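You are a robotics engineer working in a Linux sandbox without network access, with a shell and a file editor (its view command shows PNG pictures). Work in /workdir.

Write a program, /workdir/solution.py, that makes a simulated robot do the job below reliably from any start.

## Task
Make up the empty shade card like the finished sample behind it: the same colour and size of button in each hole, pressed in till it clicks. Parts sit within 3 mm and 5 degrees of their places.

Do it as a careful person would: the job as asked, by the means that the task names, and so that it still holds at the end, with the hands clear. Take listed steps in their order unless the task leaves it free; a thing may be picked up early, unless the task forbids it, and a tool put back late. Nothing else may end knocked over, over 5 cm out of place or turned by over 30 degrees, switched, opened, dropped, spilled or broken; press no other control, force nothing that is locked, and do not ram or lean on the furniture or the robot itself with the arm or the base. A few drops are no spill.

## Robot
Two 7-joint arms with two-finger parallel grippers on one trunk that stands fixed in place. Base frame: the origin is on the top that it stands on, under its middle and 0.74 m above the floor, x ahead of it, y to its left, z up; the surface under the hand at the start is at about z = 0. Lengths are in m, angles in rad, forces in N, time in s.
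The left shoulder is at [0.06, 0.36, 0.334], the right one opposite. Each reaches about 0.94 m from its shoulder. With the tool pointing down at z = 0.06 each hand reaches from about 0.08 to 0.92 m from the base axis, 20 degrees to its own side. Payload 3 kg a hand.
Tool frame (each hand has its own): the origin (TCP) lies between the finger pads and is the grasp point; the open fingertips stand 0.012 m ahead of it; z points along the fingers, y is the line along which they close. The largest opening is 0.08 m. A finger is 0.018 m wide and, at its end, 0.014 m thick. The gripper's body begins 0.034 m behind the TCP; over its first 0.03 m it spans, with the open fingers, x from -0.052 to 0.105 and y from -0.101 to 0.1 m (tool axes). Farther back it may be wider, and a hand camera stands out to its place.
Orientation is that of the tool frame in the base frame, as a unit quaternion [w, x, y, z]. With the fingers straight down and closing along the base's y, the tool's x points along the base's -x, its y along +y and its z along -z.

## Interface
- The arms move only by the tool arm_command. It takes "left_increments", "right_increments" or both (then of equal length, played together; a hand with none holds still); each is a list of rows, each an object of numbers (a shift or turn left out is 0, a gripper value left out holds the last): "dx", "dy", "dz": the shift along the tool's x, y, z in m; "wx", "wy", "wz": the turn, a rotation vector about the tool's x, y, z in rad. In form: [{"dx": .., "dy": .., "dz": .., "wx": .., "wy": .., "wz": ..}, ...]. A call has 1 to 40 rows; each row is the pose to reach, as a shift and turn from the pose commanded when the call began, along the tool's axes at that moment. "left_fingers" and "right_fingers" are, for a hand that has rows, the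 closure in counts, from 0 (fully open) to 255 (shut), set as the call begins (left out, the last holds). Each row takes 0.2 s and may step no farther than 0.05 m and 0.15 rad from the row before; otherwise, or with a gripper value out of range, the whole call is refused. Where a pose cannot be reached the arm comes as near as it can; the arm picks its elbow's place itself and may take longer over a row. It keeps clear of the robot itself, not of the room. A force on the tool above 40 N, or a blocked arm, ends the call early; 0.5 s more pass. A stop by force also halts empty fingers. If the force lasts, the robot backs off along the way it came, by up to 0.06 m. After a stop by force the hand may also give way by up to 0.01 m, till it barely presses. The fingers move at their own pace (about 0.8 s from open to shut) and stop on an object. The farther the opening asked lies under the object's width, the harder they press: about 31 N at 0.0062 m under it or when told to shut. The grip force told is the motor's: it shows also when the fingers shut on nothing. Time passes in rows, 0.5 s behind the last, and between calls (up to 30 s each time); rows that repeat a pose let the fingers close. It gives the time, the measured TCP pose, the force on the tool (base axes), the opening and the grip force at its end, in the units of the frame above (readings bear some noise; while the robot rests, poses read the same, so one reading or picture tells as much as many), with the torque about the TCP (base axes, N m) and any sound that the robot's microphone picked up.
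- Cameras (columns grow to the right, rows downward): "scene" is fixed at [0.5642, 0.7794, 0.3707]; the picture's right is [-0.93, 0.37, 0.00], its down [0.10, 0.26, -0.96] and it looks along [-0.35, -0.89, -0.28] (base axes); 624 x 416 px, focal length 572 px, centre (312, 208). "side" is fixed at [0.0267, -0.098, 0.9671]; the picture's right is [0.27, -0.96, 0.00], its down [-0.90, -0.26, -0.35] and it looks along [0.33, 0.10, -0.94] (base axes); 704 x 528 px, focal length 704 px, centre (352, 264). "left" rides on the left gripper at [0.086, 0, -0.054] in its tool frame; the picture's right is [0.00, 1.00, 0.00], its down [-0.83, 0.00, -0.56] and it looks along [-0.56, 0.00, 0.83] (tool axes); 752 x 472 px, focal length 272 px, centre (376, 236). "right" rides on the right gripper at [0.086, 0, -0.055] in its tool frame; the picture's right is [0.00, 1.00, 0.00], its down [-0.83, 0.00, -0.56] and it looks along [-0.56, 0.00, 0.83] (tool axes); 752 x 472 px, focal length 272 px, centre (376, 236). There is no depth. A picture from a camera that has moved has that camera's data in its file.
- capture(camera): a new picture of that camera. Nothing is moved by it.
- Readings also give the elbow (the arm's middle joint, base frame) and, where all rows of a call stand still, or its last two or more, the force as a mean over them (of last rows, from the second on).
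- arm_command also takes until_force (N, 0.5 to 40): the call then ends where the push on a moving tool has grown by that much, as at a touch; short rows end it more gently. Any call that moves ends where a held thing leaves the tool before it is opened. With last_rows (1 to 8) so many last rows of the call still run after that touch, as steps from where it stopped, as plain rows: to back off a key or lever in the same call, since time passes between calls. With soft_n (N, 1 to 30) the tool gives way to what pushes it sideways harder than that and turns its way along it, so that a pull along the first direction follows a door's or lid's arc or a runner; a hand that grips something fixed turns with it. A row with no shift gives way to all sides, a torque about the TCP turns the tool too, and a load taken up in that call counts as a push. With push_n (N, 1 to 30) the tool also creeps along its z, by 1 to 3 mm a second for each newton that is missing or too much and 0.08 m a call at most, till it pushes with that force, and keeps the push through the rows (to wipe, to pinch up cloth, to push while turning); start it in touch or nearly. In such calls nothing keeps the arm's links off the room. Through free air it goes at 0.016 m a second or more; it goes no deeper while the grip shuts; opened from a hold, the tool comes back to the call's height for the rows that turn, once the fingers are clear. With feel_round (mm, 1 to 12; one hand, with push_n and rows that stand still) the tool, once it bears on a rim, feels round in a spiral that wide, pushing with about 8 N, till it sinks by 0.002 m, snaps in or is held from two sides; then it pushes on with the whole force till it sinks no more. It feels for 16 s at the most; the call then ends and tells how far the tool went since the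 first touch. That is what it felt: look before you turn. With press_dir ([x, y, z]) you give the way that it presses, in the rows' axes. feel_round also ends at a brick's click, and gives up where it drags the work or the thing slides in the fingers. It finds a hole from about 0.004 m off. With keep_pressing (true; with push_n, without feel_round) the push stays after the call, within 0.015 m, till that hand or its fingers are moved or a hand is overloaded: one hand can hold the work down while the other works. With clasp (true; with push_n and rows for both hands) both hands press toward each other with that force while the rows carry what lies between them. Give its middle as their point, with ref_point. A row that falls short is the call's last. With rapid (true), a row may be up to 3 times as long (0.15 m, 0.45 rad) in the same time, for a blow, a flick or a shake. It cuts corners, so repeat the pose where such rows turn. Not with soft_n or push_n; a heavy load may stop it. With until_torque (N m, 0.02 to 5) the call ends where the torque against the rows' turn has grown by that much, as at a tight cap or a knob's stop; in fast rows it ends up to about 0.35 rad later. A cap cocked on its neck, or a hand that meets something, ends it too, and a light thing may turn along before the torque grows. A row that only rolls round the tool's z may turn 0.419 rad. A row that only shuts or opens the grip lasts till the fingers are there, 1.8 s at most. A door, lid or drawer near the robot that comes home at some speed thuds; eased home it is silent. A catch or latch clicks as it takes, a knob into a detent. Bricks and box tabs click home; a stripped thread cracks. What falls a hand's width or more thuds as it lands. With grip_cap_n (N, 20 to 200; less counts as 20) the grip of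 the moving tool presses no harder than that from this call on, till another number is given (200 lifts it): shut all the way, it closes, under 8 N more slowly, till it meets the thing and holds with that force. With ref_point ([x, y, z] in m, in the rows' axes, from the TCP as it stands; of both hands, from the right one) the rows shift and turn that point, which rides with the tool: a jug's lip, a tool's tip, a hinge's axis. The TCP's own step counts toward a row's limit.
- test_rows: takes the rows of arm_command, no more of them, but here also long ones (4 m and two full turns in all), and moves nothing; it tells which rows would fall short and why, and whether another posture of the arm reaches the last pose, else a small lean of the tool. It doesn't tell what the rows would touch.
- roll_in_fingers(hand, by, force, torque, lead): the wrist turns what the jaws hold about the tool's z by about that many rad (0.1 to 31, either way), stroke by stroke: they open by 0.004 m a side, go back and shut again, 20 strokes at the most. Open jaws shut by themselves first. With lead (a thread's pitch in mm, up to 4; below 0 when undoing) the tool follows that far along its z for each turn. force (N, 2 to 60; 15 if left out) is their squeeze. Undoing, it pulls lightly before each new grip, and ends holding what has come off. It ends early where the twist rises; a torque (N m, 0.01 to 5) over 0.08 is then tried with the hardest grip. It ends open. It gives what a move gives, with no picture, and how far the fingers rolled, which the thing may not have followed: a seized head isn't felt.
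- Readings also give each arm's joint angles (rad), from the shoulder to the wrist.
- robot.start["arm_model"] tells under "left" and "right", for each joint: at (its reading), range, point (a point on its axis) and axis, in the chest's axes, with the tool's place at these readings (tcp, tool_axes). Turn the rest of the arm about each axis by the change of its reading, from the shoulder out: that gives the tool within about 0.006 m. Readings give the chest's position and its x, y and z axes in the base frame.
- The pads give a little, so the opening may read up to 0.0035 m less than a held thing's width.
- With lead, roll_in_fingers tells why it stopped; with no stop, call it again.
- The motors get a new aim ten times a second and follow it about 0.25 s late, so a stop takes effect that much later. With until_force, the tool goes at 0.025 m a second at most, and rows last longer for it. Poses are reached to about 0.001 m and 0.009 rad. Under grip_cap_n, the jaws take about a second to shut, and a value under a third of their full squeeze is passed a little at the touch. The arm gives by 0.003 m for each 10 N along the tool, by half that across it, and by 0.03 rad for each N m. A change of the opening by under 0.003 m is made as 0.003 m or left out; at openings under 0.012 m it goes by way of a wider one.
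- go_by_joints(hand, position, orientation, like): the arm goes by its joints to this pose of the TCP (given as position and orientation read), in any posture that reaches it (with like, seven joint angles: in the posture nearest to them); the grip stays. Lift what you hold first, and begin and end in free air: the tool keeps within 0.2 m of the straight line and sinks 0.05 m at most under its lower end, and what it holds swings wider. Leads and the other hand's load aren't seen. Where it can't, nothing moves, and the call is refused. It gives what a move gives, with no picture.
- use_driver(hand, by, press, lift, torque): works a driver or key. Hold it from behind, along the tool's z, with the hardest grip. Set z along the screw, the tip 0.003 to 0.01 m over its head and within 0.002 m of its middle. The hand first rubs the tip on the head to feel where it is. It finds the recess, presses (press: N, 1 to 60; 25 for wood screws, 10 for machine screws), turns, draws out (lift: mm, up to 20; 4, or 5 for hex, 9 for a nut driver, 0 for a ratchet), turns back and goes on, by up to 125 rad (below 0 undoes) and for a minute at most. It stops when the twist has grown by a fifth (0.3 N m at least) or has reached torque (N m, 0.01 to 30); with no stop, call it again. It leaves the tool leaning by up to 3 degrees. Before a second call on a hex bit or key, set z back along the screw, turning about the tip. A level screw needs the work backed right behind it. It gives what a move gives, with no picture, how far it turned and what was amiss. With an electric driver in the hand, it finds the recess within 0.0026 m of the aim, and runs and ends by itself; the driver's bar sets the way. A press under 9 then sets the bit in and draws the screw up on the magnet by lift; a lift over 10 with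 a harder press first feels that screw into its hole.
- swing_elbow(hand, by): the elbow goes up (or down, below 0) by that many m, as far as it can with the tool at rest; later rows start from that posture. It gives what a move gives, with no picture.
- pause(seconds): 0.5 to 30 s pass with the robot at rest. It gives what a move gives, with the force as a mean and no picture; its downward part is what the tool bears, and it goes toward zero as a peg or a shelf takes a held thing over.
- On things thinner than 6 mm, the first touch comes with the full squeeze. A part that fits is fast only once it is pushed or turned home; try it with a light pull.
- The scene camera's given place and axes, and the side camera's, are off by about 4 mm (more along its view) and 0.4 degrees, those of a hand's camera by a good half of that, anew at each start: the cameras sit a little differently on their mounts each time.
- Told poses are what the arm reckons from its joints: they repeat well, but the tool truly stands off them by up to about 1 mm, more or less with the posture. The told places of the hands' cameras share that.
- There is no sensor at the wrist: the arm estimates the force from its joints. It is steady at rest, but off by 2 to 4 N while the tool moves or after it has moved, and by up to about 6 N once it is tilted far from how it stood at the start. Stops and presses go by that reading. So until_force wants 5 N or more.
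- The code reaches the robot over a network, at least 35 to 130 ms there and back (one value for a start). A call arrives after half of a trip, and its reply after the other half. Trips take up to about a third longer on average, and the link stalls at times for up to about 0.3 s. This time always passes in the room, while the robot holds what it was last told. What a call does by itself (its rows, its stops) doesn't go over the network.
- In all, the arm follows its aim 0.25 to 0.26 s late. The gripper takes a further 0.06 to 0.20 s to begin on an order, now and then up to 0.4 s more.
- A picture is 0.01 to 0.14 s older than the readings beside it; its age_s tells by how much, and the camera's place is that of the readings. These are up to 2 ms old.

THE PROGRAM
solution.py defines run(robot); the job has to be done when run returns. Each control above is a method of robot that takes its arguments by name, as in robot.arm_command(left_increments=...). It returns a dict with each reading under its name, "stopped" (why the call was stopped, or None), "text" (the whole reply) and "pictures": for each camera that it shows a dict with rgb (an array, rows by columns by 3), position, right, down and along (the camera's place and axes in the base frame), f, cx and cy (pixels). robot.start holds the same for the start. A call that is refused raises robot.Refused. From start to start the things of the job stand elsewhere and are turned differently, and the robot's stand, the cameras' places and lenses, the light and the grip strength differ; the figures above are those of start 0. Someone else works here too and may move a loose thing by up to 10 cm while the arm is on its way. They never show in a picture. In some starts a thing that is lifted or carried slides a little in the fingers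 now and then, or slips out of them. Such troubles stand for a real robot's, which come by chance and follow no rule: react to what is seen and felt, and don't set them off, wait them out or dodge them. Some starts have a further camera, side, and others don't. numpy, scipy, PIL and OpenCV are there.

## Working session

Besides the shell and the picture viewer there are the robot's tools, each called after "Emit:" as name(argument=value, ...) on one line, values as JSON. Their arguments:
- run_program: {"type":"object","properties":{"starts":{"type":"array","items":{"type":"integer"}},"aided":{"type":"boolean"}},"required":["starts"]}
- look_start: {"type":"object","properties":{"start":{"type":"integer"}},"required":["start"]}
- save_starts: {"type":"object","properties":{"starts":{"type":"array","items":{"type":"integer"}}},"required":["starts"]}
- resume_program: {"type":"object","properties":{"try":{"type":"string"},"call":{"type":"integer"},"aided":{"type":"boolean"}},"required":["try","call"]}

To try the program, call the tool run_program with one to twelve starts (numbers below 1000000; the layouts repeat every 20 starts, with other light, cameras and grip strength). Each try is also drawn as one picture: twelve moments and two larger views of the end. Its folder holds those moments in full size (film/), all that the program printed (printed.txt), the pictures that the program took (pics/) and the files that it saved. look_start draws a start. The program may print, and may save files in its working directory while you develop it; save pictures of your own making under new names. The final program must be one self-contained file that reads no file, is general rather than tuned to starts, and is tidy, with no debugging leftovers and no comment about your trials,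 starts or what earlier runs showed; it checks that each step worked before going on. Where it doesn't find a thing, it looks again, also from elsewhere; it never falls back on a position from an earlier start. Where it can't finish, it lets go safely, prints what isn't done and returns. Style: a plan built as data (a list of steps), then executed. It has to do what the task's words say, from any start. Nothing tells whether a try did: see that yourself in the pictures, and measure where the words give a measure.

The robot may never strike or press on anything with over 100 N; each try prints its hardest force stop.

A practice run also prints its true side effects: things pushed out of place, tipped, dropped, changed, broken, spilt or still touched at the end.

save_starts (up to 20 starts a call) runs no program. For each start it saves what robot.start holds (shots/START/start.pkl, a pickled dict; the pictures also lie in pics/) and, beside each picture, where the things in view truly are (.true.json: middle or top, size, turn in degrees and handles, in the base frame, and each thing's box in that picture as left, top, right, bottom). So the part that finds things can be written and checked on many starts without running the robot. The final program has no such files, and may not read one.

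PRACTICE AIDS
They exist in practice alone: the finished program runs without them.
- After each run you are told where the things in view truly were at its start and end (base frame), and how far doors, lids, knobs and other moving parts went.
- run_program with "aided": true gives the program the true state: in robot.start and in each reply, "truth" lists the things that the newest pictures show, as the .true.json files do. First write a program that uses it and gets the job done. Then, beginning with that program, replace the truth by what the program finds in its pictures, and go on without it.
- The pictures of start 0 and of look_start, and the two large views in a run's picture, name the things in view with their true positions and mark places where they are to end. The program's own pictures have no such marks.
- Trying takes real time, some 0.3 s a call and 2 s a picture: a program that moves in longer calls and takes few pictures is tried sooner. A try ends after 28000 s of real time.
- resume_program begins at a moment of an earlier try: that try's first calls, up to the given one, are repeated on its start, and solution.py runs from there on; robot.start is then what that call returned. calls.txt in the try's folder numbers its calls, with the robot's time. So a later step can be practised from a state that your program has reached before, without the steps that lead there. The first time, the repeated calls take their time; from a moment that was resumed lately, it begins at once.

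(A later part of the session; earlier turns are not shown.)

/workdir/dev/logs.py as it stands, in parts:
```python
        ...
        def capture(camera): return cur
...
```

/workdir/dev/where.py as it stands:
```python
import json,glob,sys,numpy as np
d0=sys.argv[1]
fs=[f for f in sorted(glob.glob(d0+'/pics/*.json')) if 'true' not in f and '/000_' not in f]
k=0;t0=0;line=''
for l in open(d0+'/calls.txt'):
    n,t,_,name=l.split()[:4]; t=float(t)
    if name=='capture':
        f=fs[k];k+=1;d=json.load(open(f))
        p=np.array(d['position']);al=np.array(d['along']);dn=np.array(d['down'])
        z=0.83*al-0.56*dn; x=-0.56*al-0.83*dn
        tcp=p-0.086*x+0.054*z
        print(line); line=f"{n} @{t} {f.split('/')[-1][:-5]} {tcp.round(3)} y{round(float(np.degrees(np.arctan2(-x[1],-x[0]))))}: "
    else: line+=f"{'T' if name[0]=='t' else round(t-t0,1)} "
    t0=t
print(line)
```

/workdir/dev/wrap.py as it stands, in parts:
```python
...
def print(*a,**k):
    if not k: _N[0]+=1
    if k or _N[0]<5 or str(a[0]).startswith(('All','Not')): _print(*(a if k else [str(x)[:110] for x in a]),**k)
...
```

Emit:
run_program(starts=[6040,6041,6042,6043,6044,6045,6046,6047,6048,6049])

```text
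start 6040: the program ran to its end; ended at 255 s after 207 calls; force stops 0; side effects: none; picture: runs/037_start6040/film.png
truly, at the start (base frame, m): empty shade card middle [0.296, -0.039, 0.007], turned -94.0 degrees; large teal button middle [0.306, 0.259, 0.014], turned 67.0 degrees; medium orange button middle [0.357, 0.237, 0.014], turned 67.0 degrees; large purple button middle [0.408, 0.214, 0.014], turned 67.0 degrees; small purple button middle [0.46, 0.192, 0.014], turned 67.0 degrees; medium pink button middle [0.283, 0.205, 0.014], turned 67.0 degrees; large pink button middle [0.386, 0.161, 0.014], turned 67.0 degrees; medium purple button middle [0.437, 0.139, 0.014], turned 67.0 degrees; medium teal button middle [0.2, -0.208, 0.014], turned 76.0 degrees; small pink button middle [0.363, -0.248, 0.014], turned 76.0 degrees; small teal button middle [0.186, -0.264, 0.014], turned 76.0 degrees; large orange button middle [0.24, -0.278, 0.014], turned 76.0 degrees; small orange button middle [0.295, -0.291, 0.014], turned 76.0 degrees; orange button pot middle [0.455, -0.39, 0.021], turned -90.0 degrees; teal button pot middle [0.37, -0.39, 0.021], turned -90.0 degrees; small black button middle [0.309, -0.234, 0.014], turned 76.0 degrees
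truly, at the end (base frame, m): empty shade card middle [0.297, -0.039, 0.007], turned -93.0 degrees; large teal button middle [0.234, -0.017, 0.016], turned 53.0 degrees; medium orange button middle [0.275, -0.116, 0.016], turned 32.0 degrees; large purple button middle [0.231, -0.065, 0.016], turned 30.0 degrees; small purple button middle [0.325, -0.071, 0.016], turned 31.0 degrees; medium pink button middle [0.284, 0.028, 0.016], turned 50.0 degrees; large pink button middle [0.237, 0.03, 0.016], turned 38.0 degrees; medium purple button middle [0.278, -0.068, 0.016], turned 43.0 degrees; medium teal button middle [0.281, -0.02, 0.016], turned 178.0 degrees; small pink button middle [0.331, 0.025, 0.016], turned 54.0 degrees; small teal button middle [0.328, -0.023, 0.016], turned 168.0 degrees; large orange button middle [0.228, -0.113, 0.016], turned 157.0 degrees; small orange button middle [0.322, -0.119, 0.016], turned 85.0 degrees
All twelve buttons clicked home.

start 6041: the program ran to its end; ended at 247 s after 205 calls; force stops 0; side effects: none; picture: runs/037_start6041/film.png
truly, at the start (base frame, m): empty shade card middle [0.287, -0.004, 0.007], turned -79.0 degrees; large teal button middle [0.255, 0.248, 0.014], turned 91.0 degrees; medium orange button middle [0.311, 0.25, 0.014], turned 91.0 degrees; large purple button middle [0.367, 0.251, 0.014], turned 91.0 degrees; small purple button middle [0.423, 0.252, 0.014], turned 91.0 degrees; medium pink button middle [0.256, 0.19, 0.014], turned 91.0 degrees; large pink button middle [0.368, 0.193, 0.014], turned 91.0 degrees; medium purple button middle [0.424, 0.194, 0.014], turned 91.0 degrees; medium teal button middle [0.24, -0.176, 0.014], turned 87.0 degrees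; small pink button middle [0.408, -0.184, 0.014], turned 87.0 degrees; small teal button middle [0.238, -0.234, 0.014], turned 87.0 degrees; large orange button middle [0.294, -0.237, 0.014], turned 87.0 degrees; small orange button middle [0.35, -0.239, 0.014], turned 87.0 degrees; finished sample card middle [0.581, 0.061, 0.091], turned -64.0 degrees; orange button pot middle [0.455, -0.34, 0.021], turned -90.0 degrees; small black button middle [0.352, -0.181, 0.014], turned 87.0 degrees
truly, at the end (base frame, m): empty shade card middle [0.286, -0.003, 0.007], turned -79.0 degrees; large teal button middle [0.22, 0.002, 0.016], turned 34.0 degrees; medium orange button middle [0.285, -0.083, 0.016], turned 69.0 degrees; large purple button middle [0.229, -0.045, 0.016], turned 60.0 degrees; small purple button middle [0.321, -0.027, 0.016], turned 52.0 degrees; medium pink button middle [0.257, 0.058, 0.016], turned 86.0 degrees; large pink button middle [0.211, 0.049, 0.016], turned 82.0 degrees; medium purple button middle [0.275, -0.036, 0.016], turned 54.0 degrees; medium teal button middle [0.266, 0.011, 0.016], turned 100.0 degrees; small pink button middle [0.303, 0.067, 0.016], turned 95.0 degrees; small teal button middle [0.312, 0.02, 0.016], turned 141.0 degrees; large orange button middle [0.239, -0.092, 0.016], turned 88.0 degrees; small orange button middle [0.331, -0.074, 0.016], turned 93.0 degrees
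All twelve buttons clicked home.

start 6042: the program ran to its end; ended at 272 s after 220 calls; force stops 0; side effects: none; picture: runs/037_start6042/film.png
truly, at the start (base frame, m): empty shade card middle [0.269, -0.046, 0.007], turned -165.0 degrees; large teal button middle [0.271, 0.262, 0.014], turned 65.0 degrees; medium orange button middle [0.322, 0.238, 0.014], turned 65.0 degrees; large purple button middle [0.373, 0.214, 0.014], turned 65.0 degrees; small purple button middle [0.423, 0.19, 0.014], turned 65.0 degrees; medium pink button middle [0.247, 0.209, 0.014], turned 65.0 degrees; large pink button middle [0.348, 0.161, 0.014], turned 65.0 degrees; medium purple button middle [0.398, 0.137, 0.014], turned 65.0 degrees; medium teal button middle [0.246, -0.24, 0.014], turned 86.0 degrees; small pink button middle [0.413, -0.251, 0.014], turned 86.0 degrees; small teal button middle [0.242, -0.297, 0.014], turned 86.0 degrees; large orange button middle [0.297, -0.301, 0.014], turned 86.0 degrees; small orange button middle [0.353, -0.305, 0.014], turned 86.0 degrees; finished sample card middle [0.571, -0.013, 0.091], turned -80.0 degrees; small black button middle [0.357, -0.247, 0.014], turned 86.0 degrees; orange button pot middle [0.455, -0.39, 0.021], turned -90.0 degrees
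truly, at the end (base frame, m): empty shade card middle [0.269, -0.046, 0.007], turned -165.0 degrees; large teal button middle [0.27, 0.02, 0.016], turned 54.0 degrees; medium orange button middle [0.189, -0.05, 0.016], turned -69.0 degrees; large purple button middle [0.223, 0.008, 0.016], turned 33.0 degrees; small purple button middle [0.248, -0.083, 0.016], turned 23.0 degrees; medium pink button middle [0.328, -0.013, 0.016], turned 44.0 degrees; large pink button middle [0.316, 0.032, 0.016], turned 60.0 degrees; medium purple button middle [0.235, -0.038, 0.016], turned 34.0 degrees; medium teal button middle [0.282, -0.025, 0.016], turned 133.0 degrees; small pink button middle [0.34, -0.058, 0.016], turned 90.0 degrees; small teal button middle [0.294, -0.071, 0.016], turned 168.0 degrees; large orange button middle [0.177, -0.005, 0.016], turned 6.0 degrees; small orange button middle [0.201, -0.096, 0.016], turned -11.0 degrees
All twelve buttons clicked home.

start 6043: the program ran to its end; ended at 254 s after 222 calls; force stops 0; side effects: none; picture: runs/037_start6043/film.png
truly, at the start (base frame, m): empty shade card middle [0.315, -0.052, 0.007], turned 98.0 degrees; large teal button middle [0.214, 0.2, 0.014], turned 82.0 degrees; medium orange button middle [0.269, 0.192, 0.014], turned 82.0 degrees; large purple button middle [0.325, 0.184, 0.014], turned 82.0 degrees; small purple button middle [0.38, 0.176, 0.014], turned 82.0 degrees; medium pink button middle [0.206, 0.142, 0.014], turned 82.0 degrees; large pink button middle [0.317, 0.127, 0.014], turned 82.0 degrees; medium purple button middle [0.372, 0.119, 0.014], turned 82.0 degrees; medium teal button middle [0.346, -0.236, 0.014], turned 85.0 degrees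; small pink button middle [0.513, -0.252, 0.014], turned 85.0 degrees; small teal button middle [0.341, -0.294, 0.014], turned 85.0 degrees; large orange button middle [0.396, -0.299, 0.014], turned 85.0 degrees; small orange button middle [0.452, -0.304, 0.014], turned 85.0 degrees; finished sample card middle [0.571, -0.051, 0.091], turned -90.0 degrees; leaflet middle [0.629, -0.58, 0.133], turned -90.0 degrees; orange button pot middle [0.455, -0.39, 0.021], turned -90.0 degrees
truly, at the end (base frame, m): empty shade card middle [0.316, -0.051, 0.007], turned 98.0 degrees; large teal button middle [0.382, -0.06, 0.016], turned 33.0 degrees; medium orange button middle [0.322, 0.028, 0.016], turned 68.0 degrees; large purple button middle [0.375, -0.012, 0.016], turned 66.0 degrees; small purple button middle [0.282, -0.026, 0.016], turned 52.0 degrees; medium pink button middle [0.342, -0.114, 0.016], turned 50.0 degrees; large pink button middle [0.389, -0.107, 0.016], turned 86.0 degrees; medium purple button middle [0.329, -0.019, 0.016], turned 74.0 degrees; medium teal button middle [0.336, -0.067, 0.016], turned 91.0 degrees; small pink button middle [0.296, -0.121, 0.016], turned 73.0 degrees; small teal button middle [0.289, -0.074, 0.016], turned 88.0 degrees; large orange button middle [0.368, 0.035, 0.016], turned 109.0 degrees; small orange button middle [0.275, 0.021, 0.016], turned 119.0 degrees
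All twelve buttons clicked home.

start 6044: the program ran to its end; ended at 248 s after 203 calls; force stops 0; side effects: none; picture: runs/037_start6044/film.png
truly, at the start (base frame, m): empty shade card middle [0.353, -0.052, 0.007], turned -92.0 degrees; large teal button middle [0.223, 0.18, 0.014], turned 114.0 degrees; medium orange button middle [0.274, 0.203, 0.014], turned 114.0 degrees; large purple button middle [0.325, 0.226, 0.014], turned 114.0 degrees; small purple button middle [0.376, 0.248, 0.014], turned 114.0 degrees; medium pink button middle [0.247, 0.127, 0.014], turned 114.0 degrees; large pink button middle [0.349, 0.173, 0.014], turned 114.0 degrees; medium purple button middle [0.4, 0.196, 0.014], turned 114.0 degrees; medium teal button middle [0.314, -0.213, 0.014], turned 92.0 degrees; small pink button middle [0.482, -0.207, 0.014], turned 92.0 degrees; small teal button middle [0.317, -0.271, 0.014], turned 92.0 degrees; large orange button middle [0.372, -0.269, 0.014], turned 92.0 degrees; small orange button middle [0.428, -0.267, 0.014], turned 92.0 degrees; finished sample card middle [0.57, 0.009, 0.091], turned -78.0 degrees; small black button middle [0.426, -0.209, 0.014], turned 92.0 degrees; button block middle [0.399, -0.239, 0.006], turned -88.0 degrees
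truly, at the end (base frame, m): empty shade card middle [0.354, -0.052, 0.007], turned -92.0 degrees; large teal button middle [0.291, -0.032, 0.016], turned 113.0 degrees; medium orange button middle [0.334, -0.13, 0.016], turned 85.0 degrees; large purple button middle [0.289, -0.08, 0.016], turned 78.0 degrees; small purple button middle [0.383, -0.083, 0.016], turned 79.0 degrees; medium pink button middle [0.339, 0.014, 0.016], turned 115.0 degrees; large pink button middle [0.292, 0.016, 0.016], turned 90.0 degrees; medium purple button middle [0.336, -0.082, 0.016], turned 82.0 degrees; medium teal button middle [0.338, -0.034, 0.016], turned 104.0 degrees; small pink button middle [0.386, 0.013, 0.016], turned 150.0 degrees; small teal button middle [0.385, -0.035, 0.016], turned 127.0 degrees; large orange button middle [0.287, -0.128, 0.016], turned 91.0 degrees; small orange button middle [0.381, -0.131, 0.016], turned 91.0 degrees
All twelve buttons clicked home.

start 6045: the program ran to its end; ended at 254 s after 209 calls; force stops 0; side effects: none; picture: runs/037_start6045/film.png
truly, at the start (base frame, m): empty shade card middle [0.263, -0.071, 0.007], turned -90.0 degrees; large teal button middle [0.143, 0.151, 0.014], turned 101.0 degrees; medium orange button middle [0.198, 0.162, 0.014], turned 101.0 degrees; large purple button middle [0.253, 0.173, 0.014], turned 101.0 degrees; small purple button middle [0.308, 0.183, 0.014], turned 101.0 degrees; medium pink button middle [0.154, 0.094, 0.014], turned 101.0 degrees; large pink button middle [0.264, 0.116, 0.014], turned 101.0 degrees; medium purple button middle [0.319, 0.126, 0.014], turned 101.0 degrees; medium teal button middle [0.267, -0.245, 0.014], turned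 96.0 degrees; small pink button middle [0.434, -0.226, 0.014], turned 96.0 degrees; small teal button middle [0.273, -0.303, 0.014], turned 96.0 degrees; large orange button middle [0.329, -0.296, 0.014], turned 96.0 degrees; small orange button middle [0.384, -0.29, 0.014], turned 96.0 degrees; orange button pot middle [0.405, -0.39, 0.021], turned -90.0 degrees; small black button middle [0.378, -0.232, 0.014], turned 96.0 degrees; teal button pot middle [0.32, -0.39, 0.021], turned -90.0 degrees
truly, at the end (base frame, m): empty shade card middle [0.264, -0.071, 0.007], turned -90.0 degrees; large teal button middle [0.2, -0.053, 0.016], turned 137.0 degrees; medium orange button middle [0.247, -0.149, 0.016], turned 74.0 degrees; large purple button middle [0.2, -0.101, 0.016], turned 84.0 degrees; small purple button middle [0.294, -0.101, 0.016], turned 73.0 degrees; medium pink button middle [0.247, -0.005, 0.016], turned -174.0 degrees; large pink button middle [0.2, -0.005, 0.016], turned 107.0 degrees; medium purple button middle [0.247, -0.101, 0.016], turned 76.0 degrees; medium teal button middle [0.247, -0.053, 0.016], turned 94.0 degrees; small pink button middle [0.294, -0.005, 0.016], turned 122.0 degrees; small teal button middle [0.294, -0.053, 0.016], turned 159.0 degrees; large orange button middle [0.2, -0.149, 0.016], turned 90.0 degrees; small orange button middle [0.294, -0.149, 0.016], turned 94.0 degrees
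All twelve buttons clicked home.

start 6046: the program ran to its end; ended at 314 s after 322 calls; force stops 0; side effects: none; picture: runs/037_start6046/film.png
truly, at the start (base frame, m): empty shade card middle [0.298, -0.038, 0.007], turned -91.0 degrees; large teal button middle [0.295, 0.223, 0.014], turned 79.0 degrees; medium orange button middle [0.35, 0.212, 0.014], turned 79.0 degrees; large purple button middle [0.405, 0.201, 0.014], turned 79.0 degrees; small purple button middle [0.46, 0.191, 0.014], turned 79.0 degrees; medium pink button middle [0.284, 0.166, 0.014], turned 79.0 degrees; large pink button middle [0.394, 0.144, 0.014], turned 79.0 degrees; medium purple button middle [0.449, 0.134, 0.014], turned 79.0 degrees; medium teal button middle [0.157, -0.214, 0.014], turned 99.0 degrees; small pink button middle [0.323, -0.189, 0.014], turned 99.0 degrees; small teal button middle [0.166, -0.271, 0.014], turned 99.0 degrees; large orange button middle [0.221, -0.263, 0.014], turned 99.0 degrees; small orange button middle [0.276, -0.254, 0.014], turned 99.0 degrees; finished sample card middle [0.566, -0.108, 0.091], turned -97.0 degrees; orange button pot middle [0.455, -0.39, 0.021], turned -90.0 degrees; teal button pot middle [0.37, -0.39, 0.021], turned -90.0 degrees
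truly, at the end (base frame, m): empty shade card middle [0.299, -0.039, 0.007], turned -90.0 degrees; large teal button middle [0.236, -0.021, 0.016], turned 41.0 degrees; medium orange button middle [0.282, -0.117, 0.016], turned 49.0 degrees; large purple button middle [0.235, -0.069, 0.016], turned 36.0 degrees; small purple button middle [0.329, -0.07, 0.016], turned 45.0 degrees; medium pink button middle [0.283, 0.027, 0.016], turned 64.0 degrees; large pink button middle [0.236, 0.027, 0.016], turned 49.0 degrees; medium purple button middle [0.351, 0.009, 0.023], turned 131.0 degrees; medium teal button middle [0.283, -0.021, 0.016], turned 171.0 degrees; small pink button middle [0.33, 0.026, 0.016], turned 113.0 degrees; small teal button middle [0.33, -0.022, 0.016], turned 168.0 degrees; large orange button middle [0.235, -0.117, 0.016], turned 170.0 degrees; small orange button middle [0.329, -0.118, 0.016], turned 108.0 degrees; medium black button middle [0.34, 0.155, 0.014], turned 79.0 degrees; button block middle [0.373, 0.179, 0.006], turned -101.0 degrees; small black button middle [0.27, -0.197, 0.014], turned 98.0 degrees
fill: the button slipped out of the fingers
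fill: row 1 steps farther than a row can; nothing moved
fill: row 1 steps farther than a row can; nothing moved
fill: row 1 steps farther than a row can; nothing moved
fill: row 1 steps farther than a row can; nothing moved
fill: row 1 steps farther than a row can; nothing moved
fill: the button slipped out of the fingers
fill: the button slipped out of the fingers
fill: row 1 steps farther than a row can; nothing moved
fill: row 1 steps farther than a row can; nothing moved
fill: row 1 steps farther than a row can; nothing moved
fill: row 1 steps farther than a row can; nothing moved
inspect: row 1 steps farther than a row can; nothing moved
inspect: row 1 steps farther than a row can; nothing moved
inspect: row 1 steps farther than a row can; nothing moved
inspect: row 1 steps farther than a row can; nothing moved
clear_hands: row 1 steps farther than a row can; nothing moved
clear_hands: row 1 steps farther than a row can; nothing moved
clear_hands: row 1 steps farther than a row can; nothing moved
clear_hands: row 1 steps farther than a row can; nothing moved
Not pressed in: the medium purple button

start 6047: the program ran to its end; ended at 269 s after 223 calls; force stops 0; side effects: none; picture: runs/037_start6047/film.png
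truly, at the start (base frame, m): empty shade card middle [0.297, -0.054, 0.007], turned -85.0 degrees; large teal button middle [0.327, 0.212, 0.014], turned 76.0 degrees; medium orange button middle [0.381, 0.198, 0.014], turned 76.0 degrees; large purple button middle [0.436, 0.184, 0.014], turned 76.0 degrees; small purple button middle [0.49, 0.17, 0.014], turned 76.0 degrees; medium pink button middle [0.313, 0.156, 0.014], turned 76.0 degrees; large pink button middle [0.421, 0.128, 0.014], turned 76.0 degrees; medium purple button middle [0.475, 0.114, 0.014], turned 76.0 degrees; medium teal button middle [0.168, -0.233, 0.014], turned 90.0 degrees; small pink button middle [0.336, -0.234, 0.014], turned 90.0 degrees; small teal button middle [0.167, -0.291, 0.014], turned 90.0 degrees; large orange button middle [0.223, -0.292, 0.014], turned 90.0 degrees; small orange button middle [0.279, -0.292, 0.014], turned 90.0 degrees; orange button pot middle [0.455, -0.39, 0.021], turned -90.0 degrees; finished sample card middle [0.553, -0.086, 0.091], turned -90.0 degrees; teal button pot middle [0.37, -0.39, 0.021], turned -90.0 degrees
truly, at the end (base frame, m): empty shade card middle [0.297, -0.053, 0.007], turned -86.0 degrees; large teal button middle [0.231, -0.04, 0.016], turned 37.0 degrees; medium orange button middle [0.286, -0.132, 0.016], turned 54.0 degrees; large purple button middle [0.235, -0.088, 0.016], turned 33.0 degrees; small purple button middle [0.329, -0.081, 0.016], turned 42.0 degrees; medium pink button middle [0.275, 0.012, 0.016], turned 65.0 degrees; large pink button middle [0.228, 0.008, 0.016], turned 43.0 degrees; medium purple button middle [0.282, -0.084, 0.016], turned 78.0 degrees; medium teal button middle [0.278,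 -0.036, 0.016], turned -174.0 degrees; small pink button middle [0.322, 0.015, 0.016], turned 101.0 degrees; small teal button middle [0.325, -0.033, 0.016], turned 176.0 degrees; large orange button middle [0.239, -0.136, 0.016], turned 173.0 degrees; small orange button middle [0.333, -0.128, 0.016], turned 101.0 degrees
All twelve buttons clicked home.

start 6048: the program ran to its end; ended at 251 s after 209 calls; force stops 0; side effects: none; picture: runs/037_start6048/film.png
truly, at the start (base frame, m): empty shade card middle [0.311, 0.003, 0.007], turned -98.0 degrees; large teal button middle [0.182, 0.267, 0.014], turned 95.0 degrees; medium orange button middle [0.238, 0.272, 0.014], turned 95.0 degrees; large purple button middle [0.293, 0.278, 0.014], turned 95.0 degrees; small purple button middle [0.349, 0.283, 0.014], turned 95.0 degrees; medium pink button middle [0.187, 0.209, 0.014], turned 95.0 degrees; large pink button middle [0.299, 0.22, 0.014], turned 95.0 degrees; medium purple button middle [0.354, 0.225, 0.014], turned 95.0 degrees; medium teal button middle [0.211, -0.21, 0.014], turned 101.0 degrees; small pink button middle [0.376, -0.179, 0.014], turned 101.0 degrees; small teal button middle [0.222, -0.267, 0.014], turned 101.0 degrees; large orange button middle [0.277, -0.257, 0.014], turned 101.0 degrees; small orange button middle [0.332, -0.246, 0.014], turned 101.0 degrees; finished sample card middle [0.551, 0.001, 0.091], turned -74.0 degrees; orange button pot middle [0.455, -0.34, 0.021], turned -90.0 degrees; teal button pot middle [0.37, -0.34, 0.021], turned -90.0 degrees
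truly, at the end (base frame, m): empty shade card middle [0.31, 0.001, 0.007], turned -98.0 degrees; large teal button middle [0.249, 0.027, 0.016], turned -13.0 degrees; medium orange button middle [0.282, -0.074, 0.016], turned 6.0 degrees; large purple button middle [0.242, -0.02, 0.016], turned 70.0 degrees; small purple button middle [0.335, -0.033, 0.016], turned 56.0 degrees; medium pink button middle [0.302, 0.069, 0.016], turned 2.0 degrees; large pink button middle [0.255, 0.075, 0.016], turned 70.0 degrees; medium purple button middle [0.289, -0.027, 0.016], turned 61.0 degrees; medium teal button middle [0.295, 0.021, 0.016], turned -153.0 degrees; small pink button middle [0.348, 0.062, 0.016], turned 132.0 degrees; small teal button middle [0.342, 0.015, 0.016], turned -140.0 degrees; large orange button middle [0.236, -0.068, 0.016], turned 104.0 degrees; small orange button middle [0.329, -0.081, 0.016], turned 108.0 degrees
All twelve buttons clicked home.

start 6049: the program ran to its end; ended at 252 s after 221 calls; force stops 0; side effects: none; picture: runs/037_start6049/film.png
truly, at the start (base frame, m): empty shade card middle [0.28, -0.011, 0.007], turned 93.0 degrees; large teal button middle [0.173, 0.206, 0.014], turned 88.0 degrees; medium orange button middle [0.229, 0.204, 0.014], turned 88.0 degrees; large purple button middle [0.285, 0.202, 0.014], turned 88.0 degrees; small purple button middle [0.341, 0.2, 0.014], turned 88.0 degrees; medium pink button middle [0.171, 0.148, 0.014], turned 88.0 degrees; large pink button middle [0.283, 0.144, 0.014], turned 88.0 degrees; medium purple button middle [0.339, 0.142, 0.014], turned 88.0 degrees; medium teal button middle [0.151, -0.178, 0.014], turned 78.0 degrees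; small pink button middle [0.315, -0.213, 0.014], turned 78.0 degrees; small teal button middle [0.139, -0.235, 0.014], turned 78.0 degrees; large orange button middle [0.193, -0.247, 0.014], turned 78.0 degrees; small orange button middle [0.248, -0.258, 0.014], turned 78.0 degrees; leaflet middle [0.579, -0.53, 0.133], turned -90.0 degrees; finished sample card middle [0.533, -0.025, 0.091], turned -93.0 degrees; orange button pot middle [0.405, -0.34, 0.021], turned -90.0 degrees
truly, at the end (base frame, m): empty shade card middle [0.281, -0.012, 0.007], turned 93.0 degrees; large teal button middle [0.346, -0.027, 0.016], turned 7.0 degrees; medium orange button middle [0.295, 0.067, 0.016], turned 50.0 degrees; large purple button middle [0.344, 0.021, 0.016], turned 73.0 degrees; small purple button middle [0.25, 0.017, 0.016], turned 56.0 degrees; medium pink button middle [0.302, -0.077, 0.016], turned 60.0 degrees; large pink button middle [0.348, -0.075, 0.016], turned 92.0 degrees; medium purple button middle [0.297, 0.019, 0.016], turned 79.0 degrees; medium teal button middle [0.299, -0.029, 0.016], turned 117.0 degrees; small pink button middle [0.255, -0.079, 0.016], turned 79.0 degrees; small teal button middle [0.252, -0.031, 0.016], turned 130.0 degrees; large orange button middle [0.342, 0.069, 0.016], turned 161.0 degrees; small orange button middle [0.248, 0.065, 0.016], turned 128.0 degrees
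All twelve buttons clicked home.
```

View /workdir/runs/037_start6046/film.png

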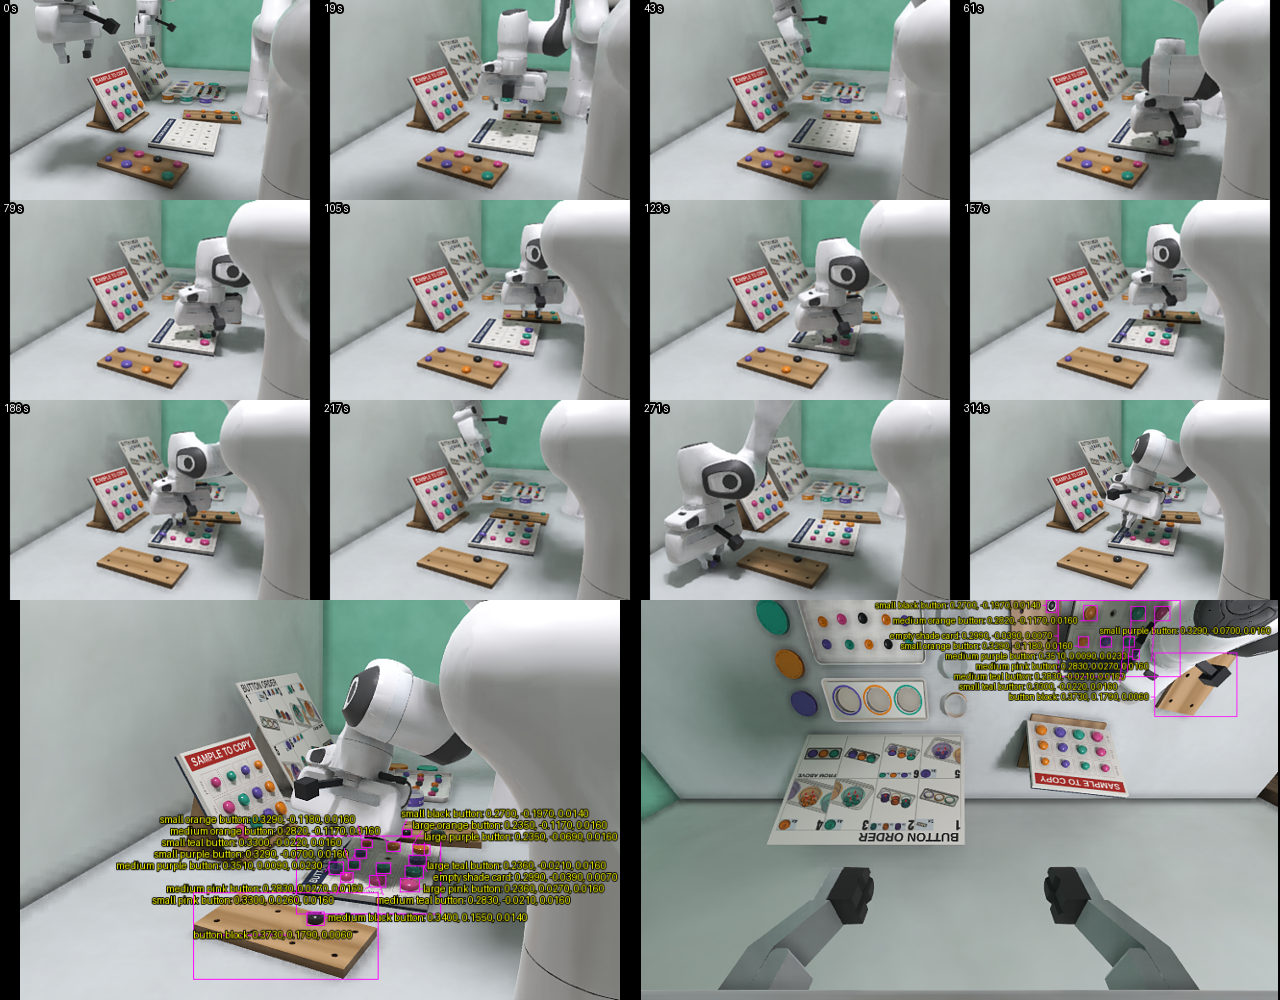

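```bash
cd /workdir && grep -v -E "(arm_command|capture|test_rows)$" runs/037_start6046/calls.txt | head -30; python3 dev/where.py runs/037_start6046 | sed -n 14,90p
```

```text
42 @42.2 048_left [ 0.401 -0.13   0.261] y0: T 0.9 
45 @44.3 052_left [ 0.341 -0.13   0.261] y0: T 2.5 
48 @51.4 056_left [0.395 0.146 0.059] y-33: 1.0 1.6 1.3 T 1.9 
54 @57.3 063_left [0.236 0.029 0.061] y-62: 1.1 2.3 1.3 T 0.7 4.1 
61 @67.3 072_left [0.296 0.224 0.061] y-30: 1.1 1.5 1.3 T 2.6 
67 @74.0 079_left [ 0.234 -0.019  0.062] y-65: 1.0 2.4 1.3 T 0.8 2.3 
74 @82.3 087_left [0.407 0.204 0.06 ] y-24: 1.0 1.6 1.3 T 2.7 
80 @88.9 094_left [ 0.235 -0.067  0.06 ] y-68: 1.1 2.3 1.3 T 0.7 3.4 
87 @98.0 103_left [ 0.221 -0.262  0.059] y-144: 1.0 1.6 1.2 T 3.0 
93 @104.9 110_left [ 0.234 -0.114  0.062] y-70: 1.1 2.2 1.3 T 0.7 2.5 
100 @113.1 118_left [0.286 0.167 0.059] y-41: 1.0 1.5 1.3 T 1.9 
106 @119.0 125_left [0.283 0.028 0.061] y-56: 1.0 2.2 1.3 T 0.8 2.5 
113 @127.0 133_left [ 0.156 -0.214  0.059] y-124: 1.0 1.6 1.2 T 3.0 
119 @133.9 140_left [ 0.282 -0.02   0.061] y-51: 1.1 2.2 1.3 T 0.8 1.9 
126 @141.6 148_left [0.451 0.136 0.059] y-30: 1.0 1.5 1.3 T 2.0 T T T T T T 1.9 
139 @150.3 167_left [0.351 0.214 0.059] y-27: 1.1 1.6 0.9 T 3.0 
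145 @157.0 174_left [ 0.281 -0.117  0.06 ] y-56: 1.1 2.2 1.3 T 0.8 1.4 
152 @164.1 181_left [ 0.324 -0.189  0.06 ] y-64: 1.1 1.5 1.3 T 2.3 
158 @170.4 188_left [0.33  0.027 0.061] y-51: 1.1 2.2 1.3 T 0.7 2.2 
165 @178.4 196_left [0.462 0.193 0.059] y-23: 1.0 1.6 0.7 T 2.6 
171 @184.4 202_left [ 0.328 -0.071  0.06 ] y-58: 1.1 2.3 1.3 T 0.8 1.7 
178 @191.9 210_left [ 0.275 -0.254  0.059] y-71: 1.0 1.5 0.8 T 1.8 
184 @197.1 217_left [ 0.328 -0.117  0.062] y-61: 1.1 2.2 1.3 T 0.8 1.8 
191 @204.7 224_left [ 0.212 -0.207  0.06 ] y-92: 1.0 1.6 1.3 2.7 1.3 T 0.8 3.4 
200 @216.9 235_left [ 0.4   -0.129  0.26 ] y0: T 4.4 
203 @222.2 238_left [ 0.2   -0.244  0.059] y-137: 1.0 1.6 1.3 T 3.1 
209 @229.4 245_left [ 0.33  -0.021  0.062] y-55: 1.1 2.3 1.3 T 0.8 1.8 
216 @236.8 252_left [ 0.26  -0.192  0.06 ] y-70: 1.0 1.5 1.3 2.6 1.2 T 0.8 2.7 
225 @248.1 262_left [ 0.402 -0.13   0.26 ] y0: 
226 @248.9 263_left [ 0.402 -0.13   0.26 ] y0: T 0.9 
229 @251.0 266_left [ 0.341 -0.13   0.26 ] y0: T 2.2 
232 @254.2 269_left [0.422 0.041 0.084] y-48: T 0.9 
235 @255.3 272_left [ 0.411 -0.03   0.084] y-48: T 0.9 
238 @256.4 276_left [ 0.341 -0.033  0.085] y-48: T 3.1 1.0 1.5 0.8 T 4.5 2.1 1.3 T 0.7 2.2 
251 @275.5 290_left [0.4   0.131 0.26 ] y0: T 1.0 
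254 @277.2 293_left [0.341 0.13  0.261] y0: T 2.3 
257 @280.3 296_left [0.579 0.278 0.072] y-15: T 1.7 
260 @282.1 299_left [0.609 0.213 0.072] y-15: T 1.8 
263 @283.9 302_left [0.551 0.17  0.072] y-15: T 1.7 
266 @287.2 306_left [0.542 0.231 0.054] y-15: 1.1 1.6 1.3 T 2.5 T 2.0 
274 @295.9 314_left [ 0.4   -0.129  0.261] y0: T 0.9 
277 @298.0 317_left [ 0.341 -0.129  0.261] y0: T 2.1 
280 @301.1 321_left [0.436 0.067 0.08 ] y-45: T 1.0 
283 @302.1 324_left [ 0.43  -0.004  0.081] y-44: T 0.9 
286 @303.2 327_left [ 0.36  -0.011  0.081] y-44: T 3.2 0.9 1.6 0.9 T 1.4 T T T T T T T T T T T T 
```

```bash
cd /workdir && sed -n '126,139p;266,296p' runs/037_start6046/calls.txt | tr '\n' ';'; cat > solution.py <<'E'
def run(robot):
    print([l for l in robot.start["text"].splitlines() if "stop" in l or "heard" in l or l.startswith(("left_pos","left_wid","left_ori","left_grip"))])
    r=robot.capture(camera="left")
    for t in r.get("truth",[]):
        if t['name'] in ('medium purple button',): print(t['name'],t['centre'],t['tilt'])
E
```

```text
126 141.6 s capture;127 142.6 s arm_command;128 144.1 s arm_command;129 145.4 s arm_command;130 145.5 s test_rows;131 147.5 s arm_command;132 147.5 s test_rows;133 147.6 s test_rows;134 147.7 s test_rows;135 147.8 s test_rows;136 147.9 s test_rows;137 148.4 s test_rows;138 150.3 s arm_command;139 150.3 s capture;266 287.2 s capture;267 288.3 s arm_command;268 289.9 s arm_command;269 291.2 s arm_command;270 291.3 s test_rows;271 293.8 s arm_command;272 293.9 s test_rows;273 295.9 s arm_command;274 295.9 s capture;275 297.0 s test_rows;276 297.9 s arm_command;277 298.0 s capture;278 298.9 s test_rows;279 301.0 s arm_command;280 301.1 s capture;281 301.1 s test_rows;282 302.1 s arm_command;283 302.1 s capture;284 302.2 s test_rows;285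 303.1 s arm_command;286 303.2 s capture;287 305.0 s test_rows;288 308.2 s arm_command;289 309.1 s arm_command;290 310.7 s arm_command;291 311.6 s arm_command;292 311.7 s test_rows;293 313.1 s arm_command;294 313.1 s test_rows;295 313.2 s test_rows;296 313.3 s test_rows;
```

Emit:
resume_program(try="037_start6046", call=131, aided=true)

```text
start 6046: the program ran to its end; ended at 148 s after 1 calls; force stops 0; side effects: none; picture: runs/038_start6046/film.png
truly, at the start (base frame, m): empty shade card middle [0.298, -0.038, 0.007], turned -91.0 degrees; large teal button middle [0.295, 0.223, 0.014], turned 79.0 degrees; medium orange button middle [0.35, 0.212, 0.014], turned 79.0 degrees; large purple button middle [0.405, 0.201, 0.014], turned 79.0 degrees; small purple button middle [0.46, 0.191, 0.014], turned 79.0 degrees; medium pink button middle [0.284, 0.166, 0.014], turned 79.0 degrees; large pink button middle [0.394, 0.144, 0.014], turned 79.0 degrees; medium purple button middle [0.449, 0.134, 0.014], turned 79.0 degrees; medium teal button middle [0.157, -0.214, 0.014], turned 99.0 degrees; small pink button middle [0.323, -0.189, 0.014], turned 99.0 degrees; small teal button middle [0.166, -0.271, 0.014], turned 99.0 degrees; large orange button middle [0.221, -0.263, 0.014], turned 99.0 degrees; small orange button middle [0.276, -0.254, 0.014], turned 99.0 degrees; finished sample card middle [0.566, -0.108, 0.091], turned -97.0 degrees; orange button pot middle [0.455, -0.39, 0.021], turned -90.0 degrees; teal button pot middle [0.37, -0.39, 0.021], turned -90.0 degrees
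truly, at the end (base frame, m): empty shade card middle [0.299, -0.039, 0.007], turned -91.0 degrees; large teal button middle [0.235, -0.02, 0.016], turned 41.0 degrees; medium orange button middle [0.351, 0.212, 0.014], turned 79.0 degrees; large purple button middle [0.234, -0.068, 0.016], turned 35.0 degrees; small purple button middle [0.461, 0.191, 0.014], turned 79.0 degrees; medium pink button middle [0.282, 0.027, 0.016], turned 64.0 degrees; large pink button middle [0.235, 0.028, 0.016], turned 49.0 degrees; medium purple button middle [0.363, 0.024, 0.022], turned 58.0 degrees; medium teal button middle [0.282, -0.021, 0.016], turned 171.0 degrees; small pink button middle [0.323, -0.189, 0.014], turned 98.0 degrees; small teal button middle [0.166, -0.271, 0.014], turned 98.0 degrees; large orange button middle [0.234, -0.116, 0.016], turned 170.0 degrees; small orange button middle [0.276, -0.254, 0.014], turned 98.0 degrees; medium black button middle [0.34, 0.155, 0.014], turned 79.0 degrees; small black button middle [0.268, -0.197, 0.014], turned 98.0 degrees; button block middle [0.373, 0.179, 0.006], turned -101.0 degrees
['left_position: [0.32, -0.0221, 0.06]', 'left_orientation: [0.002, 0.411, 0.911, 0.003]', 'left_width: 0.0', 'left_gripper_force: 31.3', 'stopped in row 8 (left hand): the held thing left the tool; the commanded pose is now the measured one']
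medium purple button [0.363, 0.024, 0.022] 36
```

Emit:
resume_program(try="037_start6046", call=269, aided=true)

```text
start 6046: the program ran to its end; ended at 289 s after 1 calls; force stops 1, the hardest at 40 N; side effects: shade black medium was pushed out of place; picture: runs/039_start6046/film.png
truly, at the start (base frame, m): empty shade card middle [0.298, -0.038, 0.007], turned -91.0 degrees; large teal button middle [0.295, 0.223, 0.014], turned 79.0 degrees; medium orange button middle [0.35, 0.212, 0.014], turned 79.0 degrees; large purple button middle [0.405, 0.201, 0.014], turned 79.0 degrees; small purple button middle [0.46, 0.191, 0.014], turned 79.0 degrees; medium pink button middle [0.284, 0.166, 0.014], turned 79.0 degrees; large pink button middle [0.394, 0.144, 0.014], turned 79.0 degrees; medium purple button middle [0.449, 0.134, 0.014], turned 79.0 degrees; medium teal button middle [0.157, -0.214, 0.014], turned 99.0 degrees; small pink button middle [0.323, -0.189, 0.014], turned 99.0 degrees; small teal button middle [0.166, -0.271, 0.014], turned 99.0 degrees; large orange button middle [0.221, -0.263, 0.014], turned 99.0 degrees; small orange button middle [0.276, -0.254, 0.014], turned 99.0 degrees; finished sample card middle [0.566, -0.108, 0.091], turned -97.0 degrees; orange button pot middle [0.455, -0.39, 0.021], turned -90.0 degrees; teal button pot middle [0.37, -0.39, 0.021], turned -90.0 degrees
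truly, at the end (base frame, m): empty shade card middle [0.303, -0.037, 0.007], turned -89.0 degrees; large teal button middle [0.239, -0.02, 0.016], turned 43.0 degrees; medium orange button middle [0.351, 0.213, 0.014], turned 79.0 degrees; large purple button middle [0.24, -0.068, 0.016], turned 37.0 degrees; small purple button middle [0.461, 0.191, 0.014], turned 79.0 degrees; medium pink button middle [0.285, 0.029, 0.016], turned 66.0 degrees; large pink button middle [0.238, 0.028, 0.016], turned 51.0 degrees; medium purple button middle [0.286, -0.067, 0.017], turned 57.0 degrees; medium teal button middle [0.286, -0.019, 0.016], turned 173.0 degrees; small pink button middle [0.323, -0.189, 0.014], turned 98.0 degrees; small teal button middle [0.165, -0.271, 0.014], turned 98.0 degrees; large orange button middle [0.24, -0.116, 0.016], turned 171.0 degrees; small orange button middle [0.276, -0.254, 0.014], turned 98.0 degrees; button block middle [0.373, 0.18, 0.006], turned -101.0 degrees; finished sample card middle [0.566, -0.108, 0.091], turned -97.0 degrees
['left_position: [0.5154, 0.2341, 0.027]', 'left_orientation: [-0.005, 0.145, 0.989, -0.004]', 'left_width: 0.0', 'left_gripper_force: 34.7', 'stops so far: 1, the hardest at 40 N']
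medium purple button [0.286, -0.067, 0.017] 0
```

Emit:
resume_program(try="037_start6046", call=271, aided=true)

```text
start 6046: the program ran to its end; ended at 292 s after 1 calls; force stops 0; side effects: shade black medium was pushed out of place; picture: runs/040_start6046/film.png
truly, at the start (base frame, m): empty shade card middle [0.298, -0.038, 0.007], turned -91.0 degrees; large teal button middle [0.295, 0.223, 0.014], turned 79.0 degrees; medium orange button middle [0.35, 0.212, 0.014], turned 79.0 degrees; large purple button middle [0.405, 0.201, 0.014], turned 79.0 degrees; small purple button middle [0.46, 0.191, 0.014], turned 79.0 degrees; medium pink button middle [0.284, 0.166, 0.014], turned 79.0 degrees; large pink button middle [0.394, 0.144, 0.014], turned 79.0 degrees; medium purple button middle [0.449, 0.134, 0.014], turned 79.0 degrees; medium teal button middle [0.157, -0.214, 0.014], turned 99.0 degrees; small pink button middle [0.323, -0.189, 0.014], turned 99.0 degrees; small teal button middle [0.166, -0.271, 0.014], turned 99.0 degrees; large orange button middle [0.221, -0.263, 0.014], turned 99.0 degrees; small orange button middle [0.276, -0.254, 0.014], turned 99.0 degrees; finished sample card middle [0.566, -0.108, 0.091], turned -97.0 degrees; orange button pot middle [0.455, -0.39, 0.021], turned -90.0 degrees; teal button pot middle [0.37, -0.39, 0.021], turned -90.0 degrees
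truly, at the end (base frame, m): empty shade card middle [0.303, -0.037, 0.007], turned -89.0 degrees; large teal button middle [0.239, -0.02, 0.016], turned 43.0 degrees; medium orange button middle [0.351, 0.213, 0.014], turned 79.0 degrees; large purple button middle [0.24, -0.068, 0.016], turned 37.0 degrees; small purple button middle [0.461, 0.191, 0.014], turned 79.0 degrees; medium pink button middle [0.285, 0.029, 0.016], turned 66.0 degrees; large pink button middle [0.238, 0.028, 0.016], turned 51.0 degrees; medium purple button middle [0.286, -0.067, 0.017], turned 57.0 degrees; medium teal button middle [0.286, -0.019, 0.016], turned 173.0 degrees; small pink button middle [0.323, -0.189, 0.014], turned 98.0 degrees; small teal button middle [0.165, -0.271, 0.014], turned 98.0 degrees; large orange button middle [0.24, -0.116, 0.016], turned 171.0 degrees; small orange button middle [0.276, -0.254, 0.014], turned 98.0 degrees; medium black button middle [0.237, -0.168, 0.009], turned 49.0 degrees; small black button middle [0.268, -0.197, 0.014], turned 98.0 degrees; large black button middle [0.212, -0.205, 0.014], turned 98.0 degrees
['left_position: [0.2476, -0.0573, 0.0709]', 'left_orientation: [-0.006, 0.469, 0.883, -0.001]', 'left_width: 0.0', 'left_gripper_force: 34.7', 'stops so far: 1, the hardest at 40 N']
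medium purple button [0.286, -0.067, 0.017] 0
```

Emit:
resume_program(try="037_start6046", call=291, aided=true)

```text
start 6046: the program ran to its end; ended at 310 s after 1 calls; force stops 0; side effects: shade black medium was pushed out of place; picture: runs/041_start6046/film.png
truly, at the start (base frame, m): empty shade card middle [0.298, -0.038, 0.007], turned -91.0 degrees; large teal button middle [0.295, 0.223, 0.014], turned 79.0 degrees; medium orange button middle [0.35, 0.212, 0.014], turned 79.0 degrees; large purple button middle [0.405, 0.201, 0.014], turned 79.0 degrees; small purple button middle [0.46, 0.191, 0.014], turned 79.0 degrees; medium pink button middle [0.284, 0.166, 0.014], turned 79.0 degrees; large pink button middle [0.394, 0.144, 0.014], turned 79.0 degrees; medium purple button middle [0.449, 0.134, 0.014], turned 79.0 degrees; medium teal button middle [0.157, -0.214, 0.014], turned 99.0 degrees; small pink button middle [0.323, -0.189, 0.014], turned 99.0 degrees; small teal button middle [0.166, -0.271, 0.014], turned 99.0 degrees; large orange button middle [0.221, -0.263, 0.014], turned 99.0 degrees; small orange button middle [0.276, -0.254, 0.014], turned 99.0 degrees; finished sample card middle [0.566, -0.108, 0.091], turned -97.0 degrees; orange button pot middle [0.455, -0.39, 0.021], turned -90.0 degrees; teal button pot middle [0.37, -0.39, 0.021], turned -90.0 degrees
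truly, at the end (base frame, m): empty shade card middle [0.303, -0.037, 0.007], turned -89.0 degrees; large teal button middle [0.239, -0.02, 0.016], turned 43.0 degrees; medium orange button middle [0.351, 0.213, 0.014], turned 79.0 degrees; large purple button middle [0.24, -0.068, 0.016], turned 37.0 degrees; small purple button middle [0.461, 0.191, 0.014], turned 79.0 degrees; medium pink button middle [0.285, 0.029, 0.016], turned 66.0 degrees; large pink button middle [0.238, 0.028, 0.016], turned 51.0 degrees; medium purple button middle [0.286, -0.067, 0.017], turned 57.0 degrees; medium teal button middle [0.286, -0.019, 0.016], turned 173.0 degrees; small pink button middle [0.323, -0.189, 0.014], turned 98.0 degrees; small teal button middle [0.165, -0.271, 0.014], turned 98.0 degrees; large orange button middle [0.24, -0.116, 0.016], turned 171.0 degrees; small orange button middle [0.276, -0.254, 0.014], turned 98.0 degrees; medium black button middle [0.237, -0.168, 0.009], turned 49.0 degrees; small black button middle [0.268, -0.197, 0.014], turned 98.0 degrees; large black button middle [0.212, -0.205, 0.014], turned 98.0 degrees
['left_position: [0.294, -0.0204, 0.0411]', 'left_orientation: [-0.083, 0.92, 0.268, 0.273]', 'left_width: 0.0', 'left_gripper_force: 32.0', 'stops so far: 1, the hardest at 40 N']
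medium purple button [0.286, -0.067, 0.017] 0
```

```bash
cd /workdir && cat dev/x_drop.py; cat dev/sum.sh; grep -c "slipped" runs/*/printed.txt | grep -v ":0" | sed 's/runs.//; s/.printed.txt//' | tr '\n' ' '; echo; grep -h "held thing left" runs/*/debug.txt | cut -c1-70 | head -20; grep -n "DEBUG" src/*.py | cut -c1-170
```

```text
_line_up=Job.line_up; _dropped=set(); _rng=[None]
def _drop_line_up(self,cell):
    arm=self.active; load=arm.load; b=self.bench
    if _rng[0] is None: _rng[0]=np.random.default_rng(int(abs(arm.mount[0])*1e8))
    if cell not in _dropped:
        _dropped.add(cell)
        goal=raised(b.poses_for(arm,b.hole(cell),load.offset,load.lean,.03)[0][1],HOVER)
        route=next(b.routes(arm,goal,.03)); P=between(arm.pose,route,.01,.1); k=int(_rng[0].integers(3,len(P)))
        arm.go(*P[1:3],*P[3:k:4],P[k]); arm.load=None
        arm.move(*P[k+4::4],goal,opening=SIZES[load.size]+.004); arm.move(goal)
        DEBUG('FORCED DROP',np.round(P[k],2))
        raise Trouble('drop')
    return _line_up(self,cell)
Job.line_up=_drop_line_up
#!/bin/sh
for d in "$@"; do echo "== $d"; grep -E "stray|toppled|\] take|set down|handover|TROUBLE|top |spare|press.*False|press \([^0]|press \(0.0, [^0]" $d/debug.txt | grep -v -e '->' -e "TROUBLE drop" | sed 's/np.float64//g; s/array//' | cut -c1-130 | awk '{k=$0; sub(/^\[[0-9]+\]/,"",k); if(k!=p) print; p=k}' | head -${N:-25}; done
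010_start78:1 015_start109:1 029_start5046:1 030_start5049:1 037_start6046:3 
[53]    -> 66.3 stopped in row 15 (left hand): the held thing left the
[53] TROUBLE the left hand did not arrive: stopped in row 15 (left han
[116]    -> 130.1 stopped in row 1 (left hand): the held thing left th
[48]    -> 47.3 stopped in row 1 (left hand): the held thing left the 
[48] TROUBLE the left hand did not arrive: stopped in row 1 (left hand
[414]    -> 445.5 stopped in row 1 (left hand): the held thing left th
[224]    -> 254.5 stopped in row 1 (left hand): the held thing left th
[431]    -> 493.2 stopped in row 1 (left hand): the held thing left th
src/b_vision.py:295:    DEBUG('rims', [float(round(m[0], 2)) for m in matches], round(rough.diameter * 1e3, 1))
src/b_vision.py:338:            DEBUG('   option', round(options[-1][0], 2), round(error, 2), np.round(grooves, 2), round(np.degrees(button.tilt)), round(bearing(button.a
src/b_vision.py:482:                    DEBUG('dz', fit[3])
src/e_job.py:114:            DEBUG('sample', place)
src/e_job.py:147:        DEBUG('calib', hand, np.round(mount * 1e3, 1), np.round(card, 4), round(misfit, 2))
src/e_job.py:169:        DEBUG('card', sum(agree), len(agree), share)
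src/e_job.py:202:                    DEBUG('stray', np.round(spot, 3), button and (np.round(button.origin + .0015 * button.axis, 4), round(np.degrees(button.tilt)), round
src/e_job.py:251:        DEBUG('seen', arm.name, np.round(pose, 2), button.colour, seen[1], np.round((seen[0] - button.origin) * 1e3, 1))
src/e_job.py:307:                DEBUG('toppled', arm.name, round(_, 1), np.round(pose, 2), round(load.lean, 2), load.square)
src/e_job.py:328:        DEBUG('take', arm.opening, arm.squeeze)
src/e_job.py:346:            DEBUG('handover', taker.opening, np.round((taker.position - pose[:3]) * 1e3, 1))
src/e_job.py:369:        DEBUG('drag', handle.kind, np.round(pin, 3), np.round(shift, 3), np.round(moved, 3))
src/e_job.py:409:                DEBUG('set down', np.round(pose, 2), round(lean - load.lean, 2))
src/e_job.py:422:        DEBUG('load', round(_, 2), np.round((below - origin) @ arm.axes * 1e3, 1), np.round(load.offset * 1e3, 1), TRUTH(load.size, load.colour))
src/e_job.py:440:        DEBUG('eyelet', np.round(pose, 2), np.round((eyelets[cell] - bench.hole(cell)[:2]) * 1e3, 1))
src/e_job.py:458:            DEBUG('press', (float(ahead * 1e3), float(aside * 1e3)), np.round((arm.position - home[:3]) * 1e3, 1), self.snapped())
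src/e_job.py:477:            DEBUG('top', force, np.round((arm.position - top[:3]) * 1e3, 1), self.snapped())
src/f_plan.py:41:            DEBUG('STEP', step.action, step.arguments)
src/f_plan.py:45:            DEBUG('TROUBLE', trouble)
```

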